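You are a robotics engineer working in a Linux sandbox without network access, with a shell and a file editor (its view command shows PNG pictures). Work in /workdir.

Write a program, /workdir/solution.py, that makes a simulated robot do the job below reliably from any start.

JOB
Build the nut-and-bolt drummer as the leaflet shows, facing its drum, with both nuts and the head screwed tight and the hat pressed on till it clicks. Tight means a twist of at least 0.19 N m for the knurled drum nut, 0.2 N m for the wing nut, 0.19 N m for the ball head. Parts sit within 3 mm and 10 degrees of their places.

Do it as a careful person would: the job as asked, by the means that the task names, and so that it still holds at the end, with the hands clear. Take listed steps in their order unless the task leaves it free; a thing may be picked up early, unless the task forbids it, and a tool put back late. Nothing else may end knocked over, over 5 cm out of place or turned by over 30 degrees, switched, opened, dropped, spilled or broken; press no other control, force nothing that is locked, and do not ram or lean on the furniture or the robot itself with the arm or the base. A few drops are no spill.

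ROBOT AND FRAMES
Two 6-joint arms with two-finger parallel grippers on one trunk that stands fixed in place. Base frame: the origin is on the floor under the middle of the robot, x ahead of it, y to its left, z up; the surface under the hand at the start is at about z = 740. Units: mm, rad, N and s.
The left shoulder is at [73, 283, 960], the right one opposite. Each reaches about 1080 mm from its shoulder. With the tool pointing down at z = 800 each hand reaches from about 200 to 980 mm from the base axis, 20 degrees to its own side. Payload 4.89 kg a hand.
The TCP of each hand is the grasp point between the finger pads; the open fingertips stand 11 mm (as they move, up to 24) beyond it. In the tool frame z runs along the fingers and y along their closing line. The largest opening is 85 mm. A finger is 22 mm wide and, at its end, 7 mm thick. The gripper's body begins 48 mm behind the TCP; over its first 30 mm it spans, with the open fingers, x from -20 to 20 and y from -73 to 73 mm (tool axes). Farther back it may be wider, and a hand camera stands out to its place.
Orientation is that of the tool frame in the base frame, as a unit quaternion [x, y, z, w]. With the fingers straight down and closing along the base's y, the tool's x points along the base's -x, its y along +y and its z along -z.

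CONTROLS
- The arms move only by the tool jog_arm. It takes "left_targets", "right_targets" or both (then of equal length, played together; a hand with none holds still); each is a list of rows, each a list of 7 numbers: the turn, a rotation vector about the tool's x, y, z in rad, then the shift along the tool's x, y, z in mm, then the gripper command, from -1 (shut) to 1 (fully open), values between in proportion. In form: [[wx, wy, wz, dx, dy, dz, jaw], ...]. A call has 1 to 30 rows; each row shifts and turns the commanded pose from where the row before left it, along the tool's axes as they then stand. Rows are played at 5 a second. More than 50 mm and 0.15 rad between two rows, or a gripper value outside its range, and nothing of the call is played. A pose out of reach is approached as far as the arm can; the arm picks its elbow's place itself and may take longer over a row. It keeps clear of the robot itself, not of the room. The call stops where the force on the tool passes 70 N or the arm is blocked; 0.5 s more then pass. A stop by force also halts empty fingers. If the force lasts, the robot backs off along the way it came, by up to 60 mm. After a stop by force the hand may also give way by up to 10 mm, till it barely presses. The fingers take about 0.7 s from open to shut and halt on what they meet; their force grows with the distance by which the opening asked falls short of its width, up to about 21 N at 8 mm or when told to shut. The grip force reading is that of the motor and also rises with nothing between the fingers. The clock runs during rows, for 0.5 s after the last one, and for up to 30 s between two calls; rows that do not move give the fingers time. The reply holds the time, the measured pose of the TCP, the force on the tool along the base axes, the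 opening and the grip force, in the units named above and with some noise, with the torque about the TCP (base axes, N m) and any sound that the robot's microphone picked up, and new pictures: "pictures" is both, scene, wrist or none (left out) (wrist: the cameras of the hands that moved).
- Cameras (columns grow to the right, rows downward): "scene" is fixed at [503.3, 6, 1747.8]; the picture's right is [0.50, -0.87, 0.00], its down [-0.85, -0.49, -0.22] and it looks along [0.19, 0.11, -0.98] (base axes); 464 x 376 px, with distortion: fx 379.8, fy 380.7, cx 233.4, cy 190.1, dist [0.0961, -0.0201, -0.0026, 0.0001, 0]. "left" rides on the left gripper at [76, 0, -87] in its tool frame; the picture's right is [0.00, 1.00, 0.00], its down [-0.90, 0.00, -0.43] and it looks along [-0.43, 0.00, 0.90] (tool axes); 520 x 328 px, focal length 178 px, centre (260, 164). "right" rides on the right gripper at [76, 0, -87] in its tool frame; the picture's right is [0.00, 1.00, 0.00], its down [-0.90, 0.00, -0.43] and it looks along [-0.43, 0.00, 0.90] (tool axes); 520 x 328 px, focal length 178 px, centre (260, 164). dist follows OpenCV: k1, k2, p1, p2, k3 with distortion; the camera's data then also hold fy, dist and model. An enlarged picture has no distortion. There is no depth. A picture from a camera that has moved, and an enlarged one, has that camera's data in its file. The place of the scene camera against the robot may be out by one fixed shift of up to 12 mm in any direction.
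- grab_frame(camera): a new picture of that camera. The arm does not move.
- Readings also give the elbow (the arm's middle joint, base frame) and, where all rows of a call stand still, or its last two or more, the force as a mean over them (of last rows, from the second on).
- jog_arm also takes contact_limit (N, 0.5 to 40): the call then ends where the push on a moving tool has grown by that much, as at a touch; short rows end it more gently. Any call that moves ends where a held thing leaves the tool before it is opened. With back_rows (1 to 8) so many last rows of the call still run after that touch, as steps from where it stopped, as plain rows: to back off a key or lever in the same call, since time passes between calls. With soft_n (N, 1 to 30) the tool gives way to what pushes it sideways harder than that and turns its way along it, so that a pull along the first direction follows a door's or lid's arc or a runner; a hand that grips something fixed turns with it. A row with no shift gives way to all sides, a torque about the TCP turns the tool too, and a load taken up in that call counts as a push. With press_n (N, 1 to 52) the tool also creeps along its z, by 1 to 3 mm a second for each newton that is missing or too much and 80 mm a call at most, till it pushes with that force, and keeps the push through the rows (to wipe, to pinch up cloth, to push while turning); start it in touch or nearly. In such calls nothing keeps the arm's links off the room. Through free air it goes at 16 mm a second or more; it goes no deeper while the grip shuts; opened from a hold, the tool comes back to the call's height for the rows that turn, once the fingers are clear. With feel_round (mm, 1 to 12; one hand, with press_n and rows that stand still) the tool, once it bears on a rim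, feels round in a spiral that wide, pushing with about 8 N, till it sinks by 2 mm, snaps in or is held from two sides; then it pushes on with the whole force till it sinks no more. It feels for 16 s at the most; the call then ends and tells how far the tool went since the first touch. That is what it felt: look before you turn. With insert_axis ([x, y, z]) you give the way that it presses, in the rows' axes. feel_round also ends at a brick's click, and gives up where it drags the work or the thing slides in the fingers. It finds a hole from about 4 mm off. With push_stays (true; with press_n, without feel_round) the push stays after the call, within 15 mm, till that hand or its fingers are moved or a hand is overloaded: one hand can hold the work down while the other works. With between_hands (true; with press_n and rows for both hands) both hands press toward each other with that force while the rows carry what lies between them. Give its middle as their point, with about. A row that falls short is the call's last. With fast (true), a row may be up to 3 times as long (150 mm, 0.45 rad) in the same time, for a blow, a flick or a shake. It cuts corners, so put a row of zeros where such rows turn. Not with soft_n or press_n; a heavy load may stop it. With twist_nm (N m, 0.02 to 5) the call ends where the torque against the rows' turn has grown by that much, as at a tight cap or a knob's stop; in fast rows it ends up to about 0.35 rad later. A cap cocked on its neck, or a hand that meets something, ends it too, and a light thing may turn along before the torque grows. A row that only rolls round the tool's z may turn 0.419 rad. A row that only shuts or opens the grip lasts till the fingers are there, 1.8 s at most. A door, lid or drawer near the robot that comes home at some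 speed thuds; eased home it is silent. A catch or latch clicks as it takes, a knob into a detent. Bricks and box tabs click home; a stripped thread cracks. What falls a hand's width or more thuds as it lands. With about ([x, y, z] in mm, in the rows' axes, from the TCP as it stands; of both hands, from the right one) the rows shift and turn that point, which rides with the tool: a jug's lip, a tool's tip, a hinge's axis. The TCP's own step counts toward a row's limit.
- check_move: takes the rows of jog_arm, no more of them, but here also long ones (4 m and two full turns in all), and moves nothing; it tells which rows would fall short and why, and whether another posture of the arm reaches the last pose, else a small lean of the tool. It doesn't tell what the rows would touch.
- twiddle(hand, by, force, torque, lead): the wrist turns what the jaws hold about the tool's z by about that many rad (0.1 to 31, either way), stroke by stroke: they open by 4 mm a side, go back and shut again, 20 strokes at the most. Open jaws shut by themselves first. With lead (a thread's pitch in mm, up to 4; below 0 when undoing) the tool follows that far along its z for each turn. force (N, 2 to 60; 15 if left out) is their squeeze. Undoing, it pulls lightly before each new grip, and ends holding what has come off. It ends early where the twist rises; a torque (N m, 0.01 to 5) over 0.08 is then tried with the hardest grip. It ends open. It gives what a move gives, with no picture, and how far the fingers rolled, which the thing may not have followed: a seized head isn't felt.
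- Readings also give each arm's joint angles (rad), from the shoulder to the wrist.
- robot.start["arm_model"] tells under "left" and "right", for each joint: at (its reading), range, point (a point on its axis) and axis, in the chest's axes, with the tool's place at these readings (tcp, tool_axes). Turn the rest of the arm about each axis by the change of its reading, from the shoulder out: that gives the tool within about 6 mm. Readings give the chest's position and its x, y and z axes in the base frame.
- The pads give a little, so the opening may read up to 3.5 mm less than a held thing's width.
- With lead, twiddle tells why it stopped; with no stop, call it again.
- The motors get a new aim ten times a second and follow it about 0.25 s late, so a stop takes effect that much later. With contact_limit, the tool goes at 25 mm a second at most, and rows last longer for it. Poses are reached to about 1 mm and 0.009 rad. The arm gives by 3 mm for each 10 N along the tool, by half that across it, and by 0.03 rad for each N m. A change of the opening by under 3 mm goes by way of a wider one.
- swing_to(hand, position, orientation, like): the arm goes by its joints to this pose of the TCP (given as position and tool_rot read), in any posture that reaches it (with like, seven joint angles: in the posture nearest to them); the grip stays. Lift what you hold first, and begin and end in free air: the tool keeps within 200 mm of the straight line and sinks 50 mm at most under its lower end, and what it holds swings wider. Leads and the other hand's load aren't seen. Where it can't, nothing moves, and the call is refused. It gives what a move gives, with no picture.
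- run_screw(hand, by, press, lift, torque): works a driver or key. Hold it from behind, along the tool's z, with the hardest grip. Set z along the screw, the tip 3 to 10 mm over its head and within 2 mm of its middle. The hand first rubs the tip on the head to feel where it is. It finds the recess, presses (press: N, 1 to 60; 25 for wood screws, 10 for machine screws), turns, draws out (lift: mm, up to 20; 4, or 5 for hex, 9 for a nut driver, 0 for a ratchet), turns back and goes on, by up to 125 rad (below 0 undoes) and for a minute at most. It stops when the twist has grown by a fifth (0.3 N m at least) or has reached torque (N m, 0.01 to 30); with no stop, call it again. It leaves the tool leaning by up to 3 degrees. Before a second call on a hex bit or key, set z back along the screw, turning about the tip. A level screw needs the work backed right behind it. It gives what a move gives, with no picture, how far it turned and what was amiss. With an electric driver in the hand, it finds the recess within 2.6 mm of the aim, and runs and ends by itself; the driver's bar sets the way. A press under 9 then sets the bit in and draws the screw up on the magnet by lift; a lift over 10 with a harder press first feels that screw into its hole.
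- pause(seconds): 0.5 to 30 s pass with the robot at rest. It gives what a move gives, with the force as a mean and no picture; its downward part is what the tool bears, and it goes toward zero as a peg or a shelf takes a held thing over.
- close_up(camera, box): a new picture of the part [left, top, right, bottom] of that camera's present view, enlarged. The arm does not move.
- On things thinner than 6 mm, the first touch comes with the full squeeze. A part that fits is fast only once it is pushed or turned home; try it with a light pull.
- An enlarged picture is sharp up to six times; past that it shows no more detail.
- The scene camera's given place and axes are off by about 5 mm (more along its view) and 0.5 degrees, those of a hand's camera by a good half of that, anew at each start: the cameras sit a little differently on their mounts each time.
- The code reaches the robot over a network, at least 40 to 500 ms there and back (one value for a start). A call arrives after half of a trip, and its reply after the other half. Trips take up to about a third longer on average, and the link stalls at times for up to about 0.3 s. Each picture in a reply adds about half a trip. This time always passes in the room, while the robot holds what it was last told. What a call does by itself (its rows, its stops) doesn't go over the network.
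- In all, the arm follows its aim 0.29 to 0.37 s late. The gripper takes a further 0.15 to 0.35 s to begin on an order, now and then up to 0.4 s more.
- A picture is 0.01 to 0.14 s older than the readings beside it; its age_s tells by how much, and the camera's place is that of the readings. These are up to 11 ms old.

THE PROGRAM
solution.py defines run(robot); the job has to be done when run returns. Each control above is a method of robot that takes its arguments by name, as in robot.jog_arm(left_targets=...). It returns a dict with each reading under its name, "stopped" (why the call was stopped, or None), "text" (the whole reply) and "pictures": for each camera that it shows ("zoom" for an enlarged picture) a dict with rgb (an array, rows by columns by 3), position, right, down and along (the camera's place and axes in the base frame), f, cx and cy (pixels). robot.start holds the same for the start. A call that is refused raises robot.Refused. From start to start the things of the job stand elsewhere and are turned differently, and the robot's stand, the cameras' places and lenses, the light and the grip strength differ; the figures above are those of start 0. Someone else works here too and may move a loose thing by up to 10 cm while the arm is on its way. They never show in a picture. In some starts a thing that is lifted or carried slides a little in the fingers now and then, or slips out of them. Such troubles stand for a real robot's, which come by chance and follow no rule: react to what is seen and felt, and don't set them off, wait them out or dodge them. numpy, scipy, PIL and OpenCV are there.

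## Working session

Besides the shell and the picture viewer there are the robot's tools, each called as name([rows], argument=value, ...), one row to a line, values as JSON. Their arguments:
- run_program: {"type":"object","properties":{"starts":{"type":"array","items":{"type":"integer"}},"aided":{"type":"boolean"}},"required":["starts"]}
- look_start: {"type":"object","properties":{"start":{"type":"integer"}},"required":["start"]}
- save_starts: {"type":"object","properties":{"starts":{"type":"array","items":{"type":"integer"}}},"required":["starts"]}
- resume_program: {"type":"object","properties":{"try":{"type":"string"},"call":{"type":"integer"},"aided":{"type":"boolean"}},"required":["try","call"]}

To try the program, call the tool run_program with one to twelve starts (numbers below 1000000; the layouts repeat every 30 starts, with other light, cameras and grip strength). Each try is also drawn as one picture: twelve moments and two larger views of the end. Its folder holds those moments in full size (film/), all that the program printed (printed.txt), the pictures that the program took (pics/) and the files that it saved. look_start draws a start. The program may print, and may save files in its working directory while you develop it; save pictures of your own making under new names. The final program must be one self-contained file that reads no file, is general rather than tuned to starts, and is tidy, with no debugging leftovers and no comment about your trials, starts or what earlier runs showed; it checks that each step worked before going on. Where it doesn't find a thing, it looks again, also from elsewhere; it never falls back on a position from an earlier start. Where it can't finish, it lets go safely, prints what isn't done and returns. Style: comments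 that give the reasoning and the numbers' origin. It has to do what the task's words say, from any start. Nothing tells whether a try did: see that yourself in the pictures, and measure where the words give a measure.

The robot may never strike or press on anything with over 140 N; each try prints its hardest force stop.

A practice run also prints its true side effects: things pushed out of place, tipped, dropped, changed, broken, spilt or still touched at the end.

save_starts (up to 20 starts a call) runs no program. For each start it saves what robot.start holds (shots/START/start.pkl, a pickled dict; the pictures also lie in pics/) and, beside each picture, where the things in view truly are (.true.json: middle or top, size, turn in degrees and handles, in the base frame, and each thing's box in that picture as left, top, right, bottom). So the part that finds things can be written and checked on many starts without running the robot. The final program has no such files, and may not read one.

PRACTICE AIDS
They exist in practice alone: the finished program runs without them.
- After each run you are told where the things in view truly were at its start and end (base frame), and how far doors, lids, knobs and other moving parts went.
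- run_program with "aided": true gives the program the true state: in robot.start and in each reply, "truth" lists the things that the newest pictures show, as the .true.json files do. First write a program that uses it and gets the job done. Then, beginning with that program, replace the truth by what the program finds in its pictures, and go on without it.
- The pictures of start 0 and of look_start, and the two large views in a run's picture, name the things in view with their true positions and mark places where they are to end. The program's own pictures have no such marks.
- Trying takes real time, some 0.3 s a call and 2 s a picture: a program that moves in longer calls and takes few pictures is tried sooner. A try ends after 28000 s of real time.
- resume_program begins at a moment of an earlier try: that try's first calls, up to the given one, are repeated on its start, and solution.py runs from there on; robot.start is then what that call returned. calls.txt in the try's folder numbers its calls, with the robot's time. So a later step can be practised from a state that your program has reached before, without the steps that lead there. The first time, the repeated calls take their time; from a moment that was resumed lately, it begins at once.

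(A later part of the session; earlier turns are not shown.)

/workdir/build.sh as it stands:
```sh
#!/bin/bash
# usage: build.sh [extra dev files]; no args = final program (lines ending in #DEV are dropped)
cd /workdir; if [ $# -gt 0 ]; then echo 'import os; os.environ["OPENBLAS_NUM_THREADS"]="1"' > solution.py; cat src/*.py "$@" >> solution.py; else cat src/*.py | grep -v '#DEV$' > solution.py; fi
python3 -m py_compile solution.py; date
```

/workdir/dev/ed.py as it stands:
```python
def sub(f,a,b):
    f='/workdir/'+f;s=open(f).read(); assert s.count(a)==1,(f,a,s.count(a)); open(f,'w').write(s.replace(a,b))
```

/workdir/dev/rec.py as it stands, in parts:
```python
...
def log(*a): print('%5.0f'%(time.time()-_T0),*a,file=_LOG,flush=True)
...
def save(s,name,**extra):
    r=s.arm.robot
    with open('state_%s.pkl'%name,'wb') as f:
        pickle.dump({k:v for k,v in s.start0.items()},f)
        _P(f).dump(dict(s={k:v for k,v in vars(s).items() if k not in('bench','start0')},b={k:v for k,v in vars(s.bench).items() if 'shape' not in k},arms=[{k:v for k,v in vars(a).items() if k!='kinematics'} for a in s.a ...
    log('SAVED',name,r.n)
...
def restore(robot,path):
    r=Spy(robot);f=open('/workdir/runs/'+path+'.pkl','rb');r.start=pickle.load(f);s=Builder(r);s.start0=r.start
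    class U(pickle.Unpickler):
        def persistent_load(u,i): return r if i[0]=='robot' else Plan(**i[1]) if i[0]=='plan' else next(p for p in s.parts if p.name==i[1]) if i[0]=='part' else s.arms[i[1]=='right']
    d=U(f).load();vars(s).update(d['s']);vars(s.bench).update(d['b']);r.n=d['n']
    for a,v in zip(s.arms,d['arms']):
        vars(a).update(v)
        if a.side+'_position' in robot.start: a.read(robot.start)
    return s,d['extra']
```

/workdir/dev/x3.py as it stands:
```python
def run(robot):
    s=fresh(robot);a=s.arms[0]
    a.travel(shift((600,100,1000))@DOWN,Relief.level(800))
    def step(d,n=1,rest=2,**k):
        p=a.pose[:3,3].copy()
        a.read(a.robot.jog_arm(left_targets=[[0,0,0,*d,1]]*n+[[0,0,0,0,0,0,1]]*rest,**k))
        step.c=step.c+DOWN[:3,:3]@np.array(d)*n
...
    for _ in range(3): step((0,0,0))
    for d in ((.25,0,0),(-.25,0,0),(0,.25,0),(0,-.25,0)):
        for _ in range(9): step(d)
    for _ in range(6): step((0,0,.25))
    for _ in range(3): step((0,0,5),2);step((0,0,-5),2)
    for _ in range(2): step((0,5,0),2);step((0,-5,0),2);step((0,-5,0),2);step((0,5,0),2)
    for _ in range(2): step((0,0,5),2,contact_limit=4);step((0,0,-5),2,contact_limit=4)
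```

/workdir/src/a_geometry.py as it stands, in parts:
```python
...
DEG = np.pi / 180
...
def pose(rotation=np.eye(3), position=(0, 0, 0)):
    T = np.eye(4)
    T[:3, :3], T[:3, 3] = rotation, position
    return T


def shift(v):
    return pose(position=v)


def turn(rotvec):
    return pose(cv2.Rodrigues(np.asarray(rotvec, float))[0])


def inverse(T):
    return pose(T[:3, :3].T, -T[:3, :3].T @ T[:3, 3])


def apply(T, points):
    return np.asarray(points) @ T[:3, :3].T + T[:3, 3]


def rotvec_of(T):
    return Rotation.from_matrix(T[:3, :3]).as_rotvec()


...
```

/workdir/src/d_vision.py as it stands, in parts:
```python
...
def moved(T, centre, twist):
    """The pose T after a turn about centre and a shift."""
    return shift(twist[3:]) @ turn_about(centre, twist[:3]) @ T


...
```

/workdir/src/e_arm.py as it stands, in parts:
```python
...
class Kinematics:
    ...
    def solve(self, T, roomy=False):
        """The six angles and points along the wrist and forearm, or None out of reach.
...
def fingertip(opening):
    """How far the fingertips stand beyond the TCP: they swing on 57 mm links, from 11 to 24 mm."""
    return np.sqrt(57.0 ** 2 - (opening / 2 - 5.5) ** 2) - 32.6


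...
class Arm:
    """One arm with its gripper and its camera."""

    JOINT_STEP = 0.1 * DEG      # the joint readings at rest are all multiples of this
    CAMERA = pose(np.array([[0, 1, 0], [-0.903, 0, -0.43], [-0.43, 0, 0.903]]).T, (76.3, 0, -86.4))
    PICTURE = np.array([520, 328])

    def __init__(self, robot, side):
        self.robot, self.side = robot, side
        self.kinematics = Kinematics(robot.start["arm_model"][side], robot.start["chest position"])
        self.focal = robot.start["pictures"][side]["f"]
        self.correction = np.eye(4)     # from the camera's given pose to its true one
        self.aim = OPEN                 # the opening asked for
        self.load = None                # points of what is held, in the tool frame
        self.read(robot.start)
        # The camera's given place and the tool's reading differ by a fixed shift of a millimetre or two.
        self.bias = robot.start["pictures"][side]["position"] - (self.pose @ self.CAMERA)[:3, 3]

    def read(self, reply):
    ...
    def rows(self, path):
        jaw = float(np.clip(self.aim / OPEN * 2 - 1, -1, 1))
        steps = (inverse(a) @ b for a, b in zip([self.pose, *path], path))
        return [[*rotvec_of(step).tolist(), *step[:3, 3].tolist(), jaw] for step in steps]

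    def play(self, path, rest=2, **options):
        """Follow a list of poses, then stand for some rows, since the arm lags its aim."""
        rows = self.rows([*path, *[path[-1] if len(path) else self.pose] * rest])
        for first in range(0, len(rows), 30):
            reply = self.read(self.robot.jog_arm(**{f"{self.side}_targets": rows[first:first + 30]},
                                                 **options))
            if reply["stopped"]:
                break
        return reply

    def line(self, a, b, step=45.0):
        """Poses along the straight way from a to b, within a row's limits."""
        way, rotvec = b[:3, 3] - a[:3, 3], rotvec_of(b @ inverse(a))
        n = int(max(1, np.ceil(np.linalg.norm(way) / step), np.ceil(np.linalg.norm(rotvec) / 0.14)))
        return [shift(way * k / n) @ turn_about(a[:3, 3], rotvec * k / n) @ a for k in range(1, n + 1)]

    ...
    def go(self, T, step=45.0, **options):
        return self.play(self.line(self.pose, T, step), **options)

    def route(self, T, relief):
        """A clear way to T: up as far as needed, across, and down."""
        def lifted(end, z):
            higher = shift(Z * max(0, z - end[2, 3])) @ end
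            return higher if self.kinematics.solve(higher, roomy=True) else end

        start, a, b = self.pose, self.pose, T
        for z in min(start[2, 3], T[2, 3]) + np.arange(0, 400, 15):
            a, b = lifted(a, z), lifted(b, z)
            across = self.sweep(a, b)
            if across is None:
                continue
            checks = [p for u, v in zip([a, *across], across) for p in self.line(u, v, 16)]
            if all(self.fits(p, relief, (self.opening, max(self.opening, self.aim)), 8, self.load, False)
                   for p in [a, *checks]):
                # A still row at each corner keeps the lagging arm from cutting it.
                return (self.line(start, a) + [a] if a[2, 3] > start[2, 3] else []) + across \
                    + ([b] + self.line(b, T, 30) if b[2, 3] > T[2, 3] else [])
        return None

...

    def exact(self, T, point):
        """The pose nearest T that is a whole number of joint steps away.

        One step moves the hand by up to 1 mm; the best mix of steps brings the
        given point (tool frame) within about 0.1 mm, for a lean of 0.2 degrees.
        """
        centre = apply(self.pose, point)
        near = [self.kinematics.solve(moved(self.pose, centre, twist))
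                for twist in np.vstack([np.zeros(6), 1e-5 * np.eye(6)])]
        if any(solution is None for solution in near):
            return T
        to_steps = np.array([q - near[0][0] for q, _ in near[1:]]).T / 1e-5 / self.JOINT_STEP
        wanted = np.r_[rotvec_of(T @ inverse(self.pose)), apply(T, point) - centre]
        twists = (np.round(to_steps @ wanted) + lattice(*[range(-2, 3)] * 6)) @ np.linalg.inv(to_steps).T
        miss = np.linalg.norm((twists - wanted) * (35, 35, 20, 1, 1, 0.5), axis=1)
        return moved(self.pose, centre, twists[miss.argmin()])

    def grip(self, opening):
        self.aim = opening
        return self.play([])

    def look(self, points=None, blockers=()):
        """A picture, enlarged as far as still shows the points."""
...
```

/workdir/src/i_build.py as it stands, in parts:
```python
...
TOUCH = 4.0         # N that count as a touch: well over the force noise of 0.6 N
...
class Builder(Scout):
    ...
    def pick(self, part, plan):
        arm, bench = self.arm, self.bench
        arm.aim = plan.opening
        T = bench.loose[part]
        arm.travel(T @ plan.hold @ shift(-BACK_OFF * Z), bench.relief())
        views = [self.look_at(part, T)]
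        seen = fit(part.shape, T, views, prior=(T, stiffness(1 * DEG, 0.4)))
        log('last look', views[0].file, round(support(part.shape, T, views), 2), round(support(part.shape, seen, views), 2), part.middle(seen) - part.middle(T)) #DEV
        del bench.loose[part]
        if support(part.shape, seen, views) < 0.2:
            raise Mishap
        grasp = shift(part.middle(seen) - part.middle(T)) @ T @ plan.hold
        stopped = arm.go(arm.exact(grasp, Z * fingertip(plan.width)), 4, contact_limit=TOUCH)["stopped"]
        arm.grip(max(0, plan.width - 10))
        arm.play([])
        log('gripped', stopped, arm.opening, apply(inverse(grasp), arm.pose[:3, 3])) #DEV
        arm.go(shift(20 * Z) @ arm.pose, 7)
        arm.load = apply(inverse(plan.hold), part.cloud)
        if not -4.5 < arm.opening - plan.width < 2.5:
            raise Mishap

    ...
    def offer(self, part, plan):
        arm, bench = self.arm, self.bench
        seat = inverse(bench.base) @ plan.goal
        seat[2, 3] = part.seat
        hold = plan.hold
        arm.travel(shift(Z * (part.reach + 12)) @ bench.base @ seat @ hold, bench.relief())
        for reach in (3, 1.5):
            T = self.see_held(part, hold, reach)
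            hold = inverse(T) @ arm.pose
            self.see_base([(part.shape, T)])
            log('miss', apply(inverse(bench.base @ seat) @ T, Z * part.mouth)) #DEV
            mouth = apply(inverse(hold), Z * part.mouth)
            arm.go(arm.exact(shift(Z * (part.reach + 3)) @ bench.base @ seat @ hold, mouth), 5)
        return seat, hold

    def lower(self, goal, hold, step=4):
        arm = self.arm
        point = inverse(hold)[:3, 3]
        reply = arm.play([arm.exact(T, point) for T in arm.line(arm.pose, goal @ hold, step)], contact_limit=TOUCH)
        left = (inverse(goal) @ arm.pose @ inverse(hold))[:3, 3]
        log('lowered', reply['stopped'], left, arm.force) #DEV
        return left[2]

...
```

```bash
cd /workdir && cut -c7- runs/010_start1/log.txt
```

```text
(0, 0, 0) 1  moved [0.  0.2 0. ] err [0.  0.2 0. ] [ 18.22  19.19  88.52 107.72  90.01  18.22]
(0, 0, 0) 1  moved [0. 0. 0.] err [0.  0.2 0. ] [ 18.22  19.19  88.52 107.72  90.01  18.22]
(0, 0, 0) 1  moved [0. 0. 0.] err [0.  0.2 0. ] [ 18.22  19.19  88.52 107.72  90.01  18.22]
(0.25, 0, 0) 1  moved [0. 0. 0.] err [0.25 0.2  0.  ] [ 18.22  19.19  88.52 107.72  90.01  18.22]
(0.25, 0, 0) 1  moved [0. 0. 0.] err [0.5 0.2 0. ] [ 18.22  19.19  88.52 107.72  90.01  18.22]
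(0.25, 0, 0) 1  moved [-0.9 -0.7  0. ] err [-0.15 -0.5   0.  ] [ 18.28  19.08  88.52 107.72  90.01  18.28]
(0.25, 0, 0) 1  moved [0. 0. 0.] err [ 0.1 -0.5  0. ] [ 18.28  19.08  88.52 107.72  90.01  18.28]
(0.25, 0, 0) 1  moved [0. 0. 0.] err [ 0.35 -0.5   0.  ] [ 18.28  19.08  88.52 107.72  90.01  18.28]
(0.25, 0, 0) 1  moved [-0.3 -0.6 -0.5] err [ 0.3 -1.1 -0.5] [ 18.28  19.08  88.58 107.77  90.01  18.39]
(0.25, 0, 0) 1  moved [-1.   0.9  0.1] err [-0.45 -0.2  -0.4 ] [ 18.28  19.02  88.81 107.77  90.01  18.28]
(0.25, 0, 0) 1  moved [ 0.   0.  -0.1] err [-0.2 -0.2 -0.5] [ 18.28  19.02  88.81 107.77  90.01  18.28]
(0.25, 0, 0) 1  moved [-0.5 -0.5  0. ] err [-0.45 -0.7  -0.5 ] [ 18.39  19.02  88.81 107.77  90.01  18.39]
(-0.25, 0, 0) 1  moved [0.1 0.  0. ] err [-0.6 -0.7 -0.5] [ 18.39  19.02  88.81 107.77  90.01  18.39]
(-0.25, 0, 0) 1  moved [-0.1  0.   0. ] err [-0.95 -0.7  -0.5 ] [ 18.39  19.02  88.81 107.77  90.01  18.39]
(-0.25, 0, 0) 1  moved [0.1 0.  0. ] err [-1.1 -0.7 -0.5] [ 18.39  19.02  88.81 107.77  90.01  18.39]
(-0.25, 0, 0) 1  moved [ 0.7 -0.9  0.2] err [-0.65 -1.6  -0.3 ] [ 18.39  19.08  88.69 107.77  90.01  18.39]
(-0.25, 0, 0) 1  moved [0.  0.1 0. ] err [-0.9 -1.5 -0.3] [ 18.39  19.08  88.69 107.77  90.01  18.39]
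(-0.25, 0, 0) 1  moved [ 0.9  0.6 -0.3] err [-0.25 -0.9  -0.6 ] [ 18.28  19.08  88.58 107.77  90.01  18.28]
(-0.25, 0, 0) 1  moved [0. 0. 0.] err [-0.5 -0.9 -0.6] [ 18.28  19.08  88.58 107.77  90.01  18.28]
(-0.25, 0, 0) 1  moved [0. 0. 0.] err [-0.75 -0.9  -0.6 ] [ 18.28  19.08  88.58 107.77  90.01  18.28]
(-0.25, 0, 0) 1  moved [0. 0. 0.] err [-1.  -0.9 -0.6] [ 18.28  19.08  88.58 107.77  90.01  18.28]
(0, 0.25, 0) 1  moved [0. 0. 0.] err [-1.   -1.15 -0.6 ] [ 18.28  19.08  88.58 107.77  90.01  18.28]
(0, 0.25, 0) 1  moved [0.8 0.7 0.2] err [-0.2 -0.7 -0.4] [ 18.22  19.19  88.52 107.72  90.01  18.28]
(0, 0.25, 0) 1  moved [0.  0.  0.1] err [-0.2  -0.95 -0.3 ] [ 18.22  19.19  88.52 107.72  90.01  18.28]
(0, 0.25, 0) 1  moved [ 0.  -0.1  0. ] err [-0.2 -1.3 -0.3] [ 18.22  19.19  88.52 107.72  90.01  18.28]
(0, 0.25, 0) 1  moved [0. 0. 0.] err [-0.2  -1.55 -0.3 ] [ 18.22  19.19  88.52 107.72  90.01  18.28]
(0, 0.25, 0) 1  moved [0. 0. 0.] err [-0.2 -1.8 -0.3] [ 18.22  19.19  88.52 107.72  90.01  18.28]
(0, 0.25, 0) 1  moved [-0.7  0.8  0. ] err [-0.9  -1.25 -0.3 ] [ 18.22  19.02  88.69 107.77  90.01  18.22]
(0, 0.25, 0) 1  moved [0. 0. 0.] err [-0.9 -1.5 -0.3] [ 18.22  19.02  88.69 107.77  90.01  18.22]
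(0, 0.25, 0) 1  moved [0. 0. 0.] err [-0.9  -1.75 -0.3 ] [ 18.22  19.02  88.69 107.77  90.01  18.22]
(0, -0.25, 0) 1  moved [0. 0. 0.] err [-0.9 -1.5 -0.3] [ 18.22  19.02  88.69 107.77  90.01  18.22]
(0, -0.25, 0) 1  moved [0. 0. 0.] err [-0.9  -1.25 -0.3 ] [ 18.22  19.02  88.69 107.77  90.01  18.22]
(0, -0.25, 0) 1  moved [0. 0. 0.] err [-0.9 -1.  -0.3] [ 18.22  19.02  88.69 107.77  90.01  18.22]
(0, -0.25, 0) 1  moved [0. 0. 0.] err [-0.9  -0.75 -0.3 ] [ 18.22  19.02  88.69 107.77  90.01  18.22]
(0, -0.25, 0) 1  moved [0. 0. 0.] err [-0.9 -0.5 -0.3] [ 18.22  19.02  88.69 107.77  90.01  18.22]
(0, -0.25, 0) 1  moved [ 0.6 -0.6 -0.1] err [-0.3  -0.85 -0.4 ] [ 18.22  19.19  88.52 107.72  90.01  18.28]
(0, -0.25, 0) 1  moved [0. 0. 0.] err [-0.3 -0.6 -0.4] [ 18.22  19.19  88.52 107.72  90.01  18.28]
(0, -0.25, 0) 1  moved [0. 0. 0.] err [-0.3  -0.35 -0.4 ] [ 18.22  19.19  88.52 107.72  90.01  18.28]
(0, -0.25, 0) 1  moved [0. 0. 0.] err [-0.3 -0.1 -0.4] [ 18.22  19.19  88.52 107.72  90.01  18.28]
(0, 0, 0.25) 1  moved [0. 0. 0.] err [-0.3  -0.1  -0.15] [ 18.22  19.19  88.52 107.72  90.01  18.28]
(0, 0, 0.25) 1  moved [0. 0. 0.] err [-0.3 -0.1  0.1] [ 18.22  19.19  88.52 107.72  90.01  18.28]
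(0, 0, 0.25) 1  moved [-0.8 -0.8 -0.9] err [-1.1  -0.9  -0.55] [ 18.28  19.19  88.69 107.89  90.01  18.28]
(0, 0, 0.25) 1  moved [0. 0. 0.] err [-1.1 -0.9 -0.3] [ 18.28  19.19  88.69 107.89  90.01  18.28]
(0, 0, 0.25) 1  moved [0. 0. 0.] err [-1.1  -0.9  -0.05] [ 18.28  19.19  88.69 107.89  90.01  18.28]
(0, 0, 0.25) 1  moved [0.6 0.6 0.1] err [-0.5 -0.3  0.3] [ 18.22  19.19  88.58 107.89  90.01  18.28]
(0, 0, 5) 2  moved [ 0.2  0.1 -9.9] err [-0.3 -0.2  0.4] [ 18.28  19.6   89.61 109.21  90.01  18.28]
(0, 0, -5) 2  moved [ 0.  -0.1  9.9] err [-0.3 -0.3  0.3] [ 18.28  19.19  88.58 107.77  90.01  18.28]
(0, 0, 5) 2  moved [ -0.6  -0.6 -10.3] err [-0.9 -0.9  0. ] [ 18.28  19.6   89.61 109.32  90.01  18.28]
(0, 0, -5) 2  moved [-0.2 -0.1  9.8] err [-1.1 -1.  -0.2] [ 18.28  19.19  88.69 107.89  90.01  18.28]
(0, 0, 5) 2  moved [ 0.7 -0.3 -9.8] err [-0.4 -1.3  0. ] [ 18.28  19.71  89.5  109.21  90.01  18.39]
(0, 0, -5) 2  moved [-0.2 -0.1  9.7] err [-0.6 -1.4 -0.3] [ 18.28  19.31  88.58 107.89  90.01  18.39]
(0, 5, 0) 2  moved [ 0.5  9.9 -0.2] err [-0.1 -1.5 -0.5] [ 17.48  18.68  89.38 108.12  90.01  17.48]
(0, -5, 0) 2  moved [-0.5 -9.6  0.4] err [-0.6 -1.1 -0.1] [ 18.28  19.19  88.58 107.89  90.01  18.28]
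(0, -5, 0) 2  moved [-0.6 -9.3  0. ] err [-1.2 -0.4 -0.1] [ 19.08  19.82  87.78 107.72  90.01  19.19]
(0, 5, 0) 2  moved [0.8 9.7 0.3] err [-0.4 -0.7  0.2] [ 18.28  19.19  88.69 107.89  90.01  18.28]
(0, 5, 0) 2  moved [ 0.1  9.7 -0.7] err [-0.3 -1.  -0.5] [ 17.42  18.62  89.5  108.17  90.01  17.42]
(0, -5, 0) 2  moved [-0.2 -9.8  0. ] err [-0.5 -0.8 -0.5] [ 18.28  19.19  88.69 107.89  90.01  18.28]
(0, -5, 0) 2  moved [ -0.2 -10.2  -0.1] err [-0.7 -1.  -0.6] [ 19.19  19.88  87.78 107.72  90.01  19.19]
(0, 5, 0) 2  moved [ 0.2 10.   0.7] err [-0.5 -1.   0.1] [ 18.28  19.19  88.58 107.89  90.01  18.28]
(0, 0, 5) 2 {'contact_limit': 4} moved [  0.1   0.  -10.7] err [-0.4 -1.  -0.6] [ 18.28  19.71  89.61 109.32  90.01  18.28]
(0, 0, -5) 2 {'contact_limit': 4} moved [-0.2  0.  10.6] err [-0.6 -1.   0. ] [ 18.28  19.19  88.58 107.89  90.01  18.28]
(0, 0, 5) 2 {'contact_limit': 4} moved [ 0.1  0.1 -9.7] err [-0.5 -0.9  0.3] [ 18.28  19.71  89.5  109.21  90.01  18.28]
(0, 0, -5) 2 {'contact_limit': 4} moved [ 0.1 -0.2  9.8] err [-0.4 -1.1  0.1] [ 18.28  19.31  88.58 107.89  90.01  18.28]
```

```bash
cd /workdir && python3 - <<'E'
s=open('dev/x3.py').read()
s=s.replace("""log(d,n,k or '','moved',a.pose[:3,3]-p,'err',a.pose[:3,3]-step.c,(a.joints/DEG).round(2))""","""v=a.look();T=v.given@inverse(M);T[:3,3]=a.pose[:3,3]
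        q=a.kinematics.solve(T)[0];qc=a.kinematics.solve(shift(step.c)@pose(T0[:3,:3]))[0]
        log(d,n,'cmd',((qc-q0)/DEG*100).round().astype(int),'act',((q-q0)/DEG*100).round().astype(int),'read',((a.joints-r0)/DEG*10).round().astype(int)*10)""")
s=s.replace("    step.c=a.pose[:3,3].copy()\n","    a.play([],4);step.c=a.pose[:3,3].copy();T0=a.pose.copy();M=inverse(T0)@a.look().given;q0=a.kinematics.solve(T0)[0];r0=a.joints;log(a.play([])['left_tool_rot'])\n")
open('dev/x3.py','w').write(s)
E
./build.sh dev/rec.py dev/x3.py
```

```text
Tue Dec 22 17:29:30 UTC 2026
```

run_program(starts=[1], aided=true)

```text
start 1: the program ran to its end; ended at 125 s after 130 calls; force stops 0; side effects: none; picture: runs/011_start1/film.png
truly, at the start (base frame, mm): copper drum middle [534.0, 101.0, 758.0], turned 36.0 degrees; drum skin middle [620.0, -155.0, 764.0], turned -90.0 degrees; cymbal tube middle [700.0, -70.0, 786.0], turned -90.0 degrees; cymbal middle [705.0, -155.0, 765.0], turned -90.0 degrees; long stool nut middle [662.0, 360.0, 765.0], turned 131.0 degrees; leg piece middle [740.0, -1.0, 759.0], turned -60.0 degrees; body spring middle [582.0, 184.0, 770.0], turned -31.0 degrees; arm piece middle [793.0, 284.0, 756.0], turned 69.0 degrees; knurled drum nut middle [532.0, 167.0, 747.0], turned -106.0 degrees; wing nut middle [760.0, 211.0, 760.0], turned 179.0 degrees; ball head middle [781.0, 140.0, 767.0], turned -132.0 degrees; hat middle [806.0, 83.0, 758.0], turned 45.0 degrees; red t-shirt middle [687.0, 547.0, 779.0], its own corners (two of the hem, then the upper outer ends) [[713.0, 486.0, 745.0], [666.0, 537.0, 745.0], [699.0, 654.0, 745.0], [728.0, 571.0, 745.0]], the middle of its top edge [706.0, 562.0, 823.0], 17%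 lying open; folded blue t-shirt middle [670.0, -378.0, 771.0], turned -89.0 degrees; folded blue t-shirt middle [678.0, -373.0, 750.0], turned -91.0 degrees; drummer base middle [645.0, 80.0, 804.0], turned -90.0 degrees
truly, at the end (base frame, mm): copper drum middle [534.0, 101.0, 758.0], turned 36.0 degrees; drum skin middle [620.0, -155.0, 764.0], turned -90.0 degrees; cymbal tube middle [700.0, -70.0, 786.0], turned -90.0 degrees; cymbal middle [705.0, -155.0, 765.0], turned -90.0 degrees; long stool nut middle [662.0, 360.0, 765.0], turned 131.0 degrees; leg piece middle [740.0, -1.0, 759.0], turned -60.0 degrees; body spring middle [582.0, 184.0, 770.0], turned -31.0 degrees; arm piece middle [793.0, 284.0, 756.0], turned 69.0 degrees; knurled drum nut middle [532.0, 167.0, 747.0], turned -106.0 degrees; wing nut middle [760.0, 211.0, 760.0], turned 179.0 degrees; ball head middle [781.0, 140.0, 767.0], turned -132.0 degrees; hat middle [806.0, 83.0, 758.0], turned 45.0 degrees; drummer base middle [645.0, 80.0, 804.0], turned -90.0 degrees; green work mat middle [690.0, 80.0, 767.0], turned -90.0 degrees; folded blue t-shirt middle [670.0, -378.0, 771.0], turned -89.0 degrees; folded blue t-shirt middle [678.0, -373.0, 750.0], turned -91.0 degrees
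```

```bash
cd /workdir && cut -c7- $(ls -d runs/*_start1 | tail -1)/log.txt
```

```text
[0.0, 1.0, 0.0, 0.0]
(0, 0, 0) 1 cmd [0 0 0 0 0 0] act [0 0 0 0 0 0] read [0 0 0 0 0 0]
(0, 0, 0) 1 cmd [0 0 0 0 0 0] act [0 0 0 0 0 0] read [0 0 0 0 0 0]
(0, 0, 0) 1 cmd [0 0 0 0 0 0] act [0 0 0 0 0 0] read [0 0 0 0 0 0]
(0.25, 0, 0) 1 cmd [ 1 -3  4  1  0  1] act [0 0 0 0 0 0] read [0 0 0 0 0 0]
(0.25, 0, 0) 1 cmd [ 1 -6  8  2  0  1] act [0 0 0 0 0 0] read [0 0 0 0 0 0]
(0.25, 0, 0) 1 cmd [ 2 -8 12  3  0  2] act [11 -1  1  0  1 11] read [ 10 -10   0   0   0  10]
(0.25, 0, 0) 1 cmd [  3 -11  16   4   0   3] act [11 -1  1  0  1 11] read [ 10 -10   0   0   0  10]
(0.25, 0, 0) 1 cmd [  4 -14  19   5   0   4] act [11 -1  1  0  1 10] read [ 10 -10   0   0   0  10]
(0.25, 0, 0) 1 cmd [  4 -17  23   6   0   4] act [11 -1  1  0  1 10] read [ 10 -10   0   0   0  10]
(0.25, 0, 0) 1 cmd [  5 -20  27   7   0   5] act [ 15 -15  34  19   2  14] read [ 10 -20  30  20   0  10]
(0.25, 0, 0) 1 cmd [  6 -23  31   8   0   6] act [ 15 -14  35  20   2  14] read [ 10 -20  30  20   0  10]
(0.25, 0, 0) 1 cmd [  7 -25  35   9   0   7] act [ 15 -14  35  20   2  14] read [ 10 -20  30  20   0  10]
(-0.25, 0, 0) 1 cmd [  6 -23  31   8   0   6] act [ 15 -14  34  19   2  14] read [ 10 -20  30  20   0  10]
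(-0.25, 0, 0) 1 cmd [  5 -20  27   7   0   5] act [ 15 -14  35  20   2  14] read [ 10 -20  30  20   0  10]
(-0.25, 0, 0) 1 cmd [  4 -17  23   6   0   4] act [ 15 -14  35  20   2  14] read [ 10 -20  30  20   0  10]
(-0.25, 0, 0) 1 cmd [  4 -14  19   5   0   4] act [17 -3 14 10  1 17] read [ 20 -10  20  10   0  20]
(-0.25, 0, 0) 1 cmd [  3 -11  16   4   0   3] act [17 -3 13  9  1 17] read [ 20 -10  20  10   0  20]
(-0.25, 0, 0) 1 cmd [ 2 -8 12  3  0  2] act [17 -3 13  9  1 17] read [ 20 -10  20  10   0  20]
(-0.25, 0, 0) 1 cmd [ 1 -6  8  2  0  1] act [11  0  8  6  0 10] read [10  0 10 10  0 10]
(-0.25, 0, 0) 1 cmd [ 1 -3  4  1  0  1] act [11  0  8  7  1 10] read [10  0 10 10  0 10]
(-0.25, 0, 0) 1 cmd [0 0 0 0 0 0] act [11  0  9  7  1 10] read [10  0 10 10  0 10]
(0, 0.25, 0) 1 cmd [-2 -2  2  1  0 -2] act [11  0  8  7  1 10] read [10  0 10 10  0 10]
(0, 0.25, 0) 1 cmd [-4 -3  5  1  0 -4] act [11  0  8  7  1 10] read [10  0 10 10  0 10]
(0, 0.25, 0) 1 cmd [-7 -5  7  2  0 -7] act [11  0  8  7  1 10] read [10  0 10 10  0 10]
(0, 0.25, 0) 1 cmd [-9 -7  9  2  0 -9] act [1 5 5 8 1 0] read [ 0  0 10 10  0  0]
(0, 0.25, 0) 1 cmd [-11  -8  11   3   0 -11] act [ 1  4  6 10  1  0] read [ 0  0 10 10  0  0]
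(0, 0.25, 0) 1 cmd [-13 -10  14   4   0 -13] act [1 4 6 9 1 0] read [ 0  0 10 10  0  0]
(0, 0.25, 0) 1 cmd [-16 -12  16   4   0 -16] act [ -1 -11  13   2   1  -2] read [  0 -10  10   0   0   0]
(0, 0.25, 0) 1 cmd [-18 -13  18   5   0 -18] act [ -1 -11  15   4   1  -2] read [  0 -10  10   0   0   0]
(0, 0.25, 0) 1 cmd [-20 -15  21   6   0 -20] act [ -1 -11  15   4   1  -2] read [  0 -10  10   0   0   0]
(0, -0.25, 0) 1 cmd [-18 -13  18   5   0 -18] act [ -1 -11  15   4   1  -1] read [  0 -10  10   0   0   0]
(0, -0.25, 0) 1 cmd [-16 -12  16   4   0 -16] act [ -1 -11  14   3   1  -2] read [  0 -10  10   0   0   0]
(0, -0.25, 0) 1 cmd [-13 -10  14   4   0 -13] act [ -1 -11  14   3   1  -1] read [  0 -10  10   0   0   0]
(0, -0.25, 0) 1 cmd [-11  -8  11   3   0 -11] act [ -1 -11  15   4   1  -1] read [  0 -10  10   0   0   0]
(0, -0.25, 0) 1 cmd [-9 -7  9  2  0 -9] act [ -1 -11  14   3   1  -1] read [  0 -10  10   0   0   0]
(0, -0.25, 0) 1 cmd [-7 -5  7  2  0 -7] act [ -1 -11  15   4   1  -2] read [  0 -10  10   0   0   0]
(0, -0.25, 0) 1 cmd [-4 -3  5  1  0 -4] act [ 9  2  7  8  1 10] read [10  0 10 10  0 10]
(0, -0.25, 0) 1 cmd [-2 -2  2  1  0 -2] act [ 9  2  7  8  1 10] read [10  0 10 10  0 10]
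(0, -0.25, 0) 1 cmd [0 0 0 0 0 0] act [ 9  2  7  8  1 10] read [10  0 10 10  0 10]
(0, 0, 0.25) 1 cmd [0 1 2 3 0 0] act [ 9  2  7  8  1 10] read [10  0 10 10  0 10]
(0, 0, 0.25) 1 cmd [0 2 5 7 0 0] act [ 9  2  7  8  1 10] read [10  0 10 10  0 10]
(0, 0, 0.25) 1 cmd [ 0  3  7 10  0  0] act [ 9  3  7  7  1 10] read [10  0 10 10  0 10]
(0, 0, 0.25) 1 cmd [ 0  4 10 14  0  0] act [ 9  7 16 24  0 10] read [10  0 20 20  0 10]
(0, 0, 0.25) 1 cmd [ 0  5 12 17  0  0] act [ 9  7 15 22  0 10] read [10  0 20 20  0 10]
(0, 0, 0.25) 1 cmd [ 0  6 15 21  0  0] act [ 9  7 15 22  0 10] read [10  0 20 20  0 10]
(0, 0, 5) 2 cmd [  0  49 109 159   0   0] act [ 11  46 113 159   2  11] read [ 10  40 110 150   0  10]
(0, 0, -5) 2 cmd [ 0  6 15 21  0  0] act [10  6 17 23  2 11] read [10  0 20 20  0 10]
(0, 0, 5) 2 cmd [  0  49 109 159   0   0] act [  9  48 112 160   1   8] read [ 10  40 110 160   0  10]
(0, 0, -5) 2 cmd [ 0  6 15 21  0  0] act [14 12 12 26  2 15] read [10 10 10 20  0 10]
(0, 0, 5) 2 cmd [  0  49 109 159   0   0] act [ 14  53 107 159   2  13] read [ 10  50 110 160   0  10]
(0, 0, -5) 2 cmd [ 0  6 15 21  0  0] act [14 11 12 22  2 15] read [10 10 10 20  0 10]
(0, 5, 0) 2 cmd [-89 -60 105  45   0 -89] act [-80 -62 115  52   1 -82] read [-80 -70 110  50   0 -80]
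(0, -5, 0) 2 cmd [ 0  6 15 21  0  0] act [ 8  9 13 21  0  7] read [10  0 10 20  0 10]
(0, -5, 0) 2 cmd [ 88  74 -79  -5   0  88] act [ 98  80 -81  -2  -2  97] read [100  70 -80 -10   0 100]
(0, 5, 0) 2 cmd [ 0  6 15 21  0  0] act [16  3 20 22  1 16] read [20  0 20 20  0 20]
(0, 5, 0) 2 cmd [-89 -60 105  45   0 -89] act [-74 -66 121  56   0 -77] read [-80 -70 120  50   0 -80]
(0, -5, 0) 2 cmd [ 0  6 15 21  0  0] act [ 8  9 11 20  0  7] read [10  0 10 20  0 10]
(0, -5, 0) 2 cmd [ 88  74 -79  -5   0  88] act [ 98  77 -76  -1   0  95] read [100  70 -80 -10   0 100]
(0, 5, 0) 2 cmd [ 0  6 15 21  0  0] act [12 15  6 20  2 11] read [10 10 10 20  0 10]
(0, 0, 5) 2 cmd [  0  49 109 159   0   0] act [  6  45 108 150   1   8] read [ 10  40 110 150   0  10]
(0, 0, -5) 2 cmd [ 0  6 15 21  0  0] act [13 12  0 11  0 13] read [10 10  0 10  0 10]
(0, 0, 5) 2 cmd [  0  49 109 159   0   0] act [ 13  57 105 161   0  11] read [ 10  50 100 160   0  10]
(0, 0, -5) 2 cmd [ 0  6 15 21  0  0] act [15 16  8 22  0 15] read [10 10 10 20  0 10]
```

```bash
cd /workdir && head -4 runs/010_start1/calls.log | cut -c1-90; head -3 runs/011_start1/calls.log | cut -c1-90; python3 - <<'E'
import sys,re;sys.path.insert(0,'dev')
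from ed import sub
f='src/e_arm.py'
s=open(f).read()
a=s.index('    def exact(self');b=s.index('    def grip(self')
s=s[:a]+s[b:]
s=s.replace('''    JOINT_STEP = 0.1 * DEG      # the joint readings at rest are all multiples of this
''','')
open(f,'w').write(s)
sub(f,'''        self.read(robot.start)
''','''        self.read(robot.start)
        self.commanded = self.pose      # the pose that the next row starts from
''')
sub(f,'zip([self.pose, *path], path))\n        return [[','zip([self.commanded, *path], path))\n        return [[')
sub(f,'''        rows = self.rows([*path, *[path[-1] if len(path) else self.pose] * rest])
        for first in range(0, len(rows), 30):
            reply = self.read(self.robot.jog_arm(**{f"{self.side}_targets": rows[first:first + 30]},
                                                 **options))
            if reply["stopped"]:
                break
        return reply
''','''        path = [*path, *[path[-1] if len(path) else self.commanded] * rest]
        for first in range(0, len(path), 30):
            stretch = path[first:first + 30]
            reply = self.read(self.robot.jog_arm(**{f"{self.side}_targets": self.rows(stretch)}, **options))
            self.reckon([self.commanded, *stretch] if reply["stopped"] else stretch[-1:] * 2)
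            if reply["stopped"]:
                break
        return reply

    def reckon(self, path):
        """Keep track of the commanded pose, which a call leaves somewhere on its path.

        The hand lands up to 0.7 mm off it, anew with each move; counting rows from
        the reading would add one such error to the next.
        """
        def distance(T):
            return np.linalg.norm((T - self.pose) * (60, 60, 60, 1))
        T = min((T for a, b in zip(path, path[1:]) for T in [a, *self.line(a, b, 0.2, 0.005)]), key=distance)
        share = 0.15 if distance(T) < 3 else 1      # so far off, the robot has set it anew
        self.commanded = moved(T, T[:3, 3], share * np.r_[rotvec_of(self.pose @ inverse(T)), (self.pose - T)[:3, 3]])
''')
sub(f,'def line(self, a, b, step=45.0):','def line(self, a, b, step=45.0, turn_step=0.14):')
sub(f,'np.linalg.norm(rotvec) / 0.14','np.linalg.norm(rotvec) / turn_step')
sub(f,'self.line(self.pose, T, step)','self.line(self.commanded, T, step)')
sub(f,'start, a, b = self.pose, self.pose, T','start, a, b = self.commanded, self.commanded, T')
f='src/i_build.py'
sub(f,'arm.exact(grasp, Z * fingertip(plan.width))','grasp')
sub(f,'''            mouth = apply(inverse(hold), Z * part.mouth)
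''','')
sub(f,'arm.exact(shift(Z * (part.reach + 3)) @ bench.base @ seat @ hold, mouth)','shift(Z * (part.reach + 3)) @ bench.base @ seat @ hold')
sub(f,'''        point = inverse(hold)[:3, 3]
        reply = arm.play([arm.exact(T, point) for T in arm.line(arm.pose, goal @ hold, step)], contact_limit=TOUCH)
''','''        reply = arm.go(goal @ hold, step, contact_limit=TOUCH)
''')
sub('dev/rec.py',"        if a.side+'_position' in robot.start: a.read(robot.start)\n","        if a.side+'_position' in robot.start: a.read(robot.start)\n        if 'commanded' not in v: a.commanded=a.pose\n")
E
cat >> dev/rec.py <<'E'
def tru(s,*names):
    r=s.arm.robot.grab_frame(camera=s.arm.side)
    for t in r.get('truth') or []:
        if any(n in t['name'] for n in names): log('   TRUTH',{k:v for k,v in t.items() if k not in('box','size','boxes')})
E
cat > dev/x4.py <<'E'
def run(robot):
    s,_=restore(robot,'009_start7/state_end');a=s.arm
    tru(s,'knurled','base')
    for k in range(7):
        r=a.read(a.robot.twiddle(hand=a.side,by=6.28,lead=1,torque=0.25));tru(s,'knurled','base')
E
./build.sh dev/rec.py dev/x4.py
```

```text
1 t 2.3 jog_arm l 7  p [600.6, 101.0, 1000.6] o 85.3 0.2 F [-0.1, -0.3, 0.3] M [0.03, -0.0
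2 t 3.8 jog_arm l 3  p [600.6, 101.2, 1000.6] o 85.3 0.1 F [0.3, -0.1, -0.8] M [-0.02, 0.0
3 t 5.3 jog_arm l 3  p [600.6, 101.2, 1000.6] o 85.3 0.0 F [0.0, -0.3, -0.3] M [0.0, 0.01,
4 t 6.8 jog_arm l 3  p [600.6, 101.2, 1000.6] o 85.3 0.0 F [0.6, 0.7, -0.5] M [-0.01, 0.0,
1 t 2.3 jog_arm l 7  p [600.6, 101.0, 1000.6] o 85.3 0.2 F [-0.1, -0.3, 0.3] M [0.03, -0.0
2 t 4.0 jog_arm l 4  p [600.6, 101.2, 1000.6] o 85.3 0.1 F [0.3, -0.1, -0.8] M [-0.02, 0.0
4 t 5.6 jog_arm l 2  p [600.6, 101.2, 1000.6] o 85.3 0.0 F [-0.1, 0.2, 0.2] M [0.02, 0.01,
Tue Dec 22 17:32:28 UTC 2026
```

resume_program(try="009_start7", call=233, aided=true)

```text
start 7: the program ran to its end; ended at 484 s after 15 calls; force stops 0; side effects: none; picture: runs/012_start7/film.png
truly, at the start (base frame, mm): copper drum middle [690.0, -75.0, 769.0], turned 101.0 degrees; drum skin middle [520.0, -155.0, 764.0], turned -90.0 degrees; cymbal tube middle [600.0, -70.0, 786.0], turned -90.0 degrees; cymbal middle [605.0, -155.0, 765.0], turned -90.0 degrees; long stool nut middle [492.0, 312.0, 765.0], turned -36.0 degrees; leg piece middle [442.0, 149.0, 751.0], turned 87.0 degrees; body spring middle [696.0, 178.0, 770.0], turned -168.0 degrees; arm piece middle [579.0, 253.0, 757.0], turned 75.0 degrees; knurled drum nut middle [698.0, -195.0, 758.0], turned 2.0 degrees; wing nut middle [625.0, 10.0, 760.0], turned -112.0 degrees; ball head middle [683.0, 350.0, 767.0], turned 174.0 degrees; hat middle [663.0, -144.0, 758.0], turned 78.0 degrees; drummer base middle [545.0, 80.0, 804.0], turned -90.0 degrees; green work mat middle [590.0, 80.0, 767.0], turned -90.0 degrees; folded blue t-shirt middle [570.0, -378.0, 771.0], turned -89.0 degrees; folded blue t-shirt middle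 [578.0, -373.0, 750.0], turned -91.0 degrees
truly, at the end (base frame, mm): copper drum middle [544.0, 68.0, 777.0], turned 58.0 degrees; drum skin middle [544.0, 69.0, 796.0], turned 178.0 degrees; cymbal tube middle [600.0, -70.0, 786.0], turned -90.0 degrees; cymbal middle [605.0, -155.0, 765.0], turned -90.0 degrees; long stool nut middle [492.0, 312.0, 765.0], turned -36.0 degrees; leg piece middle [441.0, 149.0, 751.0], turned 87.0 degrees; body spring middle [696.0, 178.0, 770.0], turned -168.0 degrees; arm piece middle [579.0, 253.0, 757.0], turned 75.0 degrees; knurled drum nut middle [544.0, 68.0, 805.0], turned -13.0 degrees; wing nut middle [625.0, 10.0, 760.0], turned -112.0 degrees; ball head middle [683.0, 350.0, 767.0], turned 174.0 degrees; hat middle [663.0, -144.0, 758.0], turned 78.0 degrees; drummer base middle [544.0, 80.0, 804.0], turned -91.0 degrees; green work mat middle [590.0, 80.0, 767.0], turned -90.0 degrees; drummer leaflet middle [858.0, 110.0, 873.0], turned -92.0 degrees; folded blue t-shirt middle [570.0, -378.0, 771.0], turned -89.0 degrees
```

```bash
cd /workdir && d=$(ls -d runs/* | tail -1); echo $d; cut -c1-260 $d/log.txt; cat $d/calls.log
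```

```text
runs/012_start7
  271    TRUTH {'name': 'knurled drum nut', 'centre': [545.0, 68.0, 811.0], 'yaw': 4.0, 'tilt': 0, 'foot_top_z': [804.0, 818.0]}
  271    TRUTH {'name': 'drummer base', 'centre': [545.0, 80.0, 804.0], 'yaw': -90.0, 'tilt': 0, 'foot_top_z': [751.0, 857.0]}
  327    TRUTH {'name': 'knurled drum nut', 'centre': [545.0, 68.0, 810.0], 'yaw': 0.0, 'tilt': 0, 'foot_top_z': [803.0, 817.0]}
  327    TRUTH {'name': 'drummer base', 'centre': [545.0, 80.0, 804.0], 'yaw': -91.0, 'tilt': 0, 'foot_top_z': [751.0, 857.0]}
  365    TRUTH {'name': 'knurled drum nut', 'centre': [545.0, 68.0, 809.0], 'yaw': 0.0, 'tilt': 0, 'foot_top_z': [802.0, 816.0]}
  365    TRUTH {'name': 'drummer base', 'centre': [545.0, 80.0, 804.0], 'yaw': -91.0, 'tilt': 0, 'foot_top_z': [751.0, 857.0]}
  409    TRUTH {'name': 'knurled drum nut', 'centre': [545.0, 68.0, 808.0], 'yaw': 0.0, 'tilt': 0, 'foot_top_z': [801.0, 815.0]}
  409    TRUTH {'name': 'drummer base', 'centre': [545.0, 80.0, 804.0], 'yaw': -91.0, 'tilt': 0, 'foot_top_z': [751.0, 857.0]}
  460    TRUTH {'name': 'knurled drum nut', 'centre': [545.0, 68.0, 807.0], 'yaw': 0.0, 'tilt': 0, 'foot_top_z': [800.0, 814.0]}
  460    TRUTH {'name': 'drummer base', 'centre': [545.0, 80.0, 804.0], 'yaw': -91.0, 'tilt': 0, 'foot_top_z': [751.0, 857.0]}
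  523    TRUTH {'name': 'knurled drum nut', 'centre': [545.0, 68.0, 806.0], 'yaw': 1.0, 'tilt': 0, 'foot_top_z': [799.0, 813.0]}
  523    TRUTH {'name': 'drummer base', 'centre': [545.0, 80.0, 804.0], 'yaw': -91.0, 'tilt': 0, 'foot_top_z': [751.0, 857.0]}
  595    TRUTH {'name': 'knurled drum nut', 'centre': [544.0, 68.0, 805.0], 'yaw': -7.0, 'tilt': 0, 'foot_top_z': [798.0, 812.0]}
  595    TRUTH {'name': 'drummer base', 'centre': [544.0, 80.0, 804.0], 'yaw': -91.0, 'tilt': 0, 'foot_top_z': [751.0, 857.0]}
  626    TRUTH {'name': 'knurled drum nut', 'centre': [544.0, 68.0, 805.0], 'yaw': -13.0, 'tilt': 0, 'foot_top_z': [798.0, 812.0]}
  626    TRUTH {'name': 'drummer base', 'centre': [544.0, 80.0, 804.0], 'yaw': -91.0, 'tilt': 0, 'foot_top_z': [751.0, 857.0]}
235 t 322.1 twiddle l 0 {'by': 6.28, 'lead': 1, 'torque': 0.25} p [544.2, 67.8, 828.0] o 36.8 0.1 F [0.4, -0.5, -0.3] M [0.0, -0.01, 0.0] q [0.414, 0.471, 0.0, 1.874, 2.398, 1.597, 0.419] fingers rolled: 6.283 | strokes: 4
237 t 342.1 twiddle l 0 {'by': 6.28, 'lead': 1, 'torque': 0.25} p [543.8, 67.9, 826.6] o 35.9 0.0 F [0.1, 0.4, 0.3] M [0.02, 0.03, 0.0] q [0.412, 0.469, 0.0, 1.885, 2.412, 1.592, -2.723] fingers rolled: 6.283 | strokes: 3
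239 t 370.2 twiddle l 0 {'by': 6.28, 'lead': 1, 'torque': 0.25} p [543.7, 68.2, 825.3] o 35.9 0.0 F [-0.9, -0.3, 0.3] M [-0.04, -0.01, 0.0] q [0.41, 0.471, 0.0, 1.888, 2.421, 1.587, -2.724] fingers rolled: 6.283 | strokes: 3
241 t 398.8 twiddle l 0 {'by': 6.28, 'lead': 1, 'torque': 0.25} p [543.3, 68.2, 824.3] o 35.9 0.1 F [0.4, 0.2, 0.8] M [0.02, 0.02, -0.01] q [0.407, 0.471, 0.0, 1.894, 2.428, 1.581, -2.721] fingers rolled: 6.283 | strokes: 3
243 t 427.4 twiddle l 0 {'by': 6.28, 'lead': 1, 'torque': 0.25} p [543.4, 68.6, 823.1] o 35.9 0.0 F [0.5, 0.1, 0.5] M [0.01, 0.0, 0.01] q [0.405, 0.473, 0.0, 1.894, 2.429, 1.578, -2.714] fingers rolled: 6.283 | strokes: 3
245 t 464.1 twiddle l 0 {'by': 6.28, 'lead': 1, 'torque': 0.25} p [543.5, 68.3, 823.2] o 35.9 0.0 F [0.3, -0.1, -0.7] M [0.0, 0.01, -0.02] q [0.41, 0.476, 0.0, 1.883, 2.41, 1.587, -2.227] fingers rolled: 5.672 | strokes: 4 | stopped: the twist at the wrist rose to the torque asked for
247 t 484.3 twiddle l 0 {'by': 6.28, 'lead': 1, 'torque': 0.25} p [543.4, 68.2, 823.1] o 35.9 0.0 F [-1.0, -0.8, -0.4] M [0.0, -0.01, 0.02] q [0.41, 0.478, 0.0, 1.874, 2.393, 1.587, 0.836] fingers rolled: 0.017 | strokes: 2 | stopped: the twist at the wrist rose to the torque asked for
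```

```bash
cd /workdir && tail -3 runs/012_start7/calls.txt | cut -c1-200; cat > dev/x4.py <<'E'
def run(robot):
    s,_=restore(robot,'009_start7/state_end');a=s.arm
    def roll(total,step,**k):
        n=int(np.ceil(abs(total)/step));T=a.commanded
        return a.play([T@turn(Z*total*i/n) for i in range(1,n+1)],**k)
    a.grip(34);roll(-2.8-a.joints[5],.41)
    for k in range(6):
        a.go(a.commanded@shift(.9*Z));a.grip(19);roll(5.6,.41,twist_nm=.1);tru(s,'knurled','base');a.grip(34);roll(-5.6,.41)
    save(s,'near')
    a.grip(0);a.play([]);roll(5,.15,twist_nm=.08);tru(s,'knurled','base')
    for k in range(16):
        roll(.05,.05,rest=4)
        if k%2: tru(s,'knurled','base')
E
./build.sh dev/rec.py dev/x4.py
```

```text
246 464.2 s grab_frame
247 484.3 s twiddle
248 484.4 s grab_frame
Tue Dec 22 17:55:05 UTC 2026
```

resume_program(try="009_start7", call=233, aided=true)

```text
start 7: the program ran to its end; ended at 409 s after 66 calls; force stops 0; side effects: dr drum nut is still touched; picture: runs/013_start7/film.png
truly, at the start (base frame, mm): copper drum middle [690.0, -75.0, 769.0], turned 101.0 degrees; drum skin middle [520.0, -155.0, 764.0], turned -90.0 degrees; cymbal tube middle [600.0, -70.0, 786.0], turned -90.0 degrees; cymbal middle [605.0, -155.0, 765.0], turned -90.0 degrees; long stool nut middle [492.0, 312.0, 765.0], turned -36.0 degrees; leg piece middle [442.0, 149.0, 751.0], turned 87.0 degrees; body spring middle [696.0, 178.0, 770.0], turned -168.0 degrees; arm piece middle [579.0, 253.0, 757.0], turned 75.0 degrees; knurled drum nut middle [698.0, -195.0, 758.0], turned 2.0 degrees; wing nut middle [625.0, 10.0, 760.0], turned -112.0 degrees; ball head middle [683.0, 350.0, 767.0], turned 174.0 degrees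; hat middle [663.0, -144.0, 758.0], turned 78.0 degrees; drummer base middle [545.0, 80.0, 804.0], turned -90.0 degrees; green work mat middle [590.0, 80.0, 767.0], turned -90.0 degrees; folded blue t-shirt middle [570.0, -378.0, 771.0], turned -89.0 degrees; folded blue t-shirt middle [578.0, -373.0, 750.0], turned -91.0 degrees
truly, at the end (base frame, mm): copper drum middle [545.0, 68.0, 777.0], turned 57.0 degrees; drum skin middle [544.0, 68.0, 797.0], turned -51.0 degrees; cymbal tube middle [600.0, -70.0, 786.0], turned -90.0 degrees; cymbal middle [605.0, -155.0, 765.0], turned -90.0 degrees; long stool nut middle [492.0, 312.0, 765.0], turned -36.0 degrees; leg piece middle [441.0, 149.0, 751.0], turned 87.0 degrees; body spring middle [696.0, 178.0, 770.0], turned -168.0 degrees; arm piece middle [579.0, 253.0, 757.0], turned 75.0 degrees; knurled drum nut middle [544.0, 68.0, 805.0], turned -23.0 degrees; wing nut middle [625.0, 10.0, 760.0], turned -112.0 degrees; ball head middle [683.0, 350.0, 767.0], turned 174.0 degrees; hat middle [663.0, -144.0, 758.0], turned 78.0 degrees; drummer base middle [545.0, 80.0, 804.0], turned -92.0 degrees; green work mat middle [590.0, 80.0, 767.0], turned -90.0 degrees; drummer leaflet middle [858.0, 110.0, 873.0], turned -92.0 degrees; folded blue t-shirt middle [570.0, -378.0, 771.0], turned -89.0 degrees
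```

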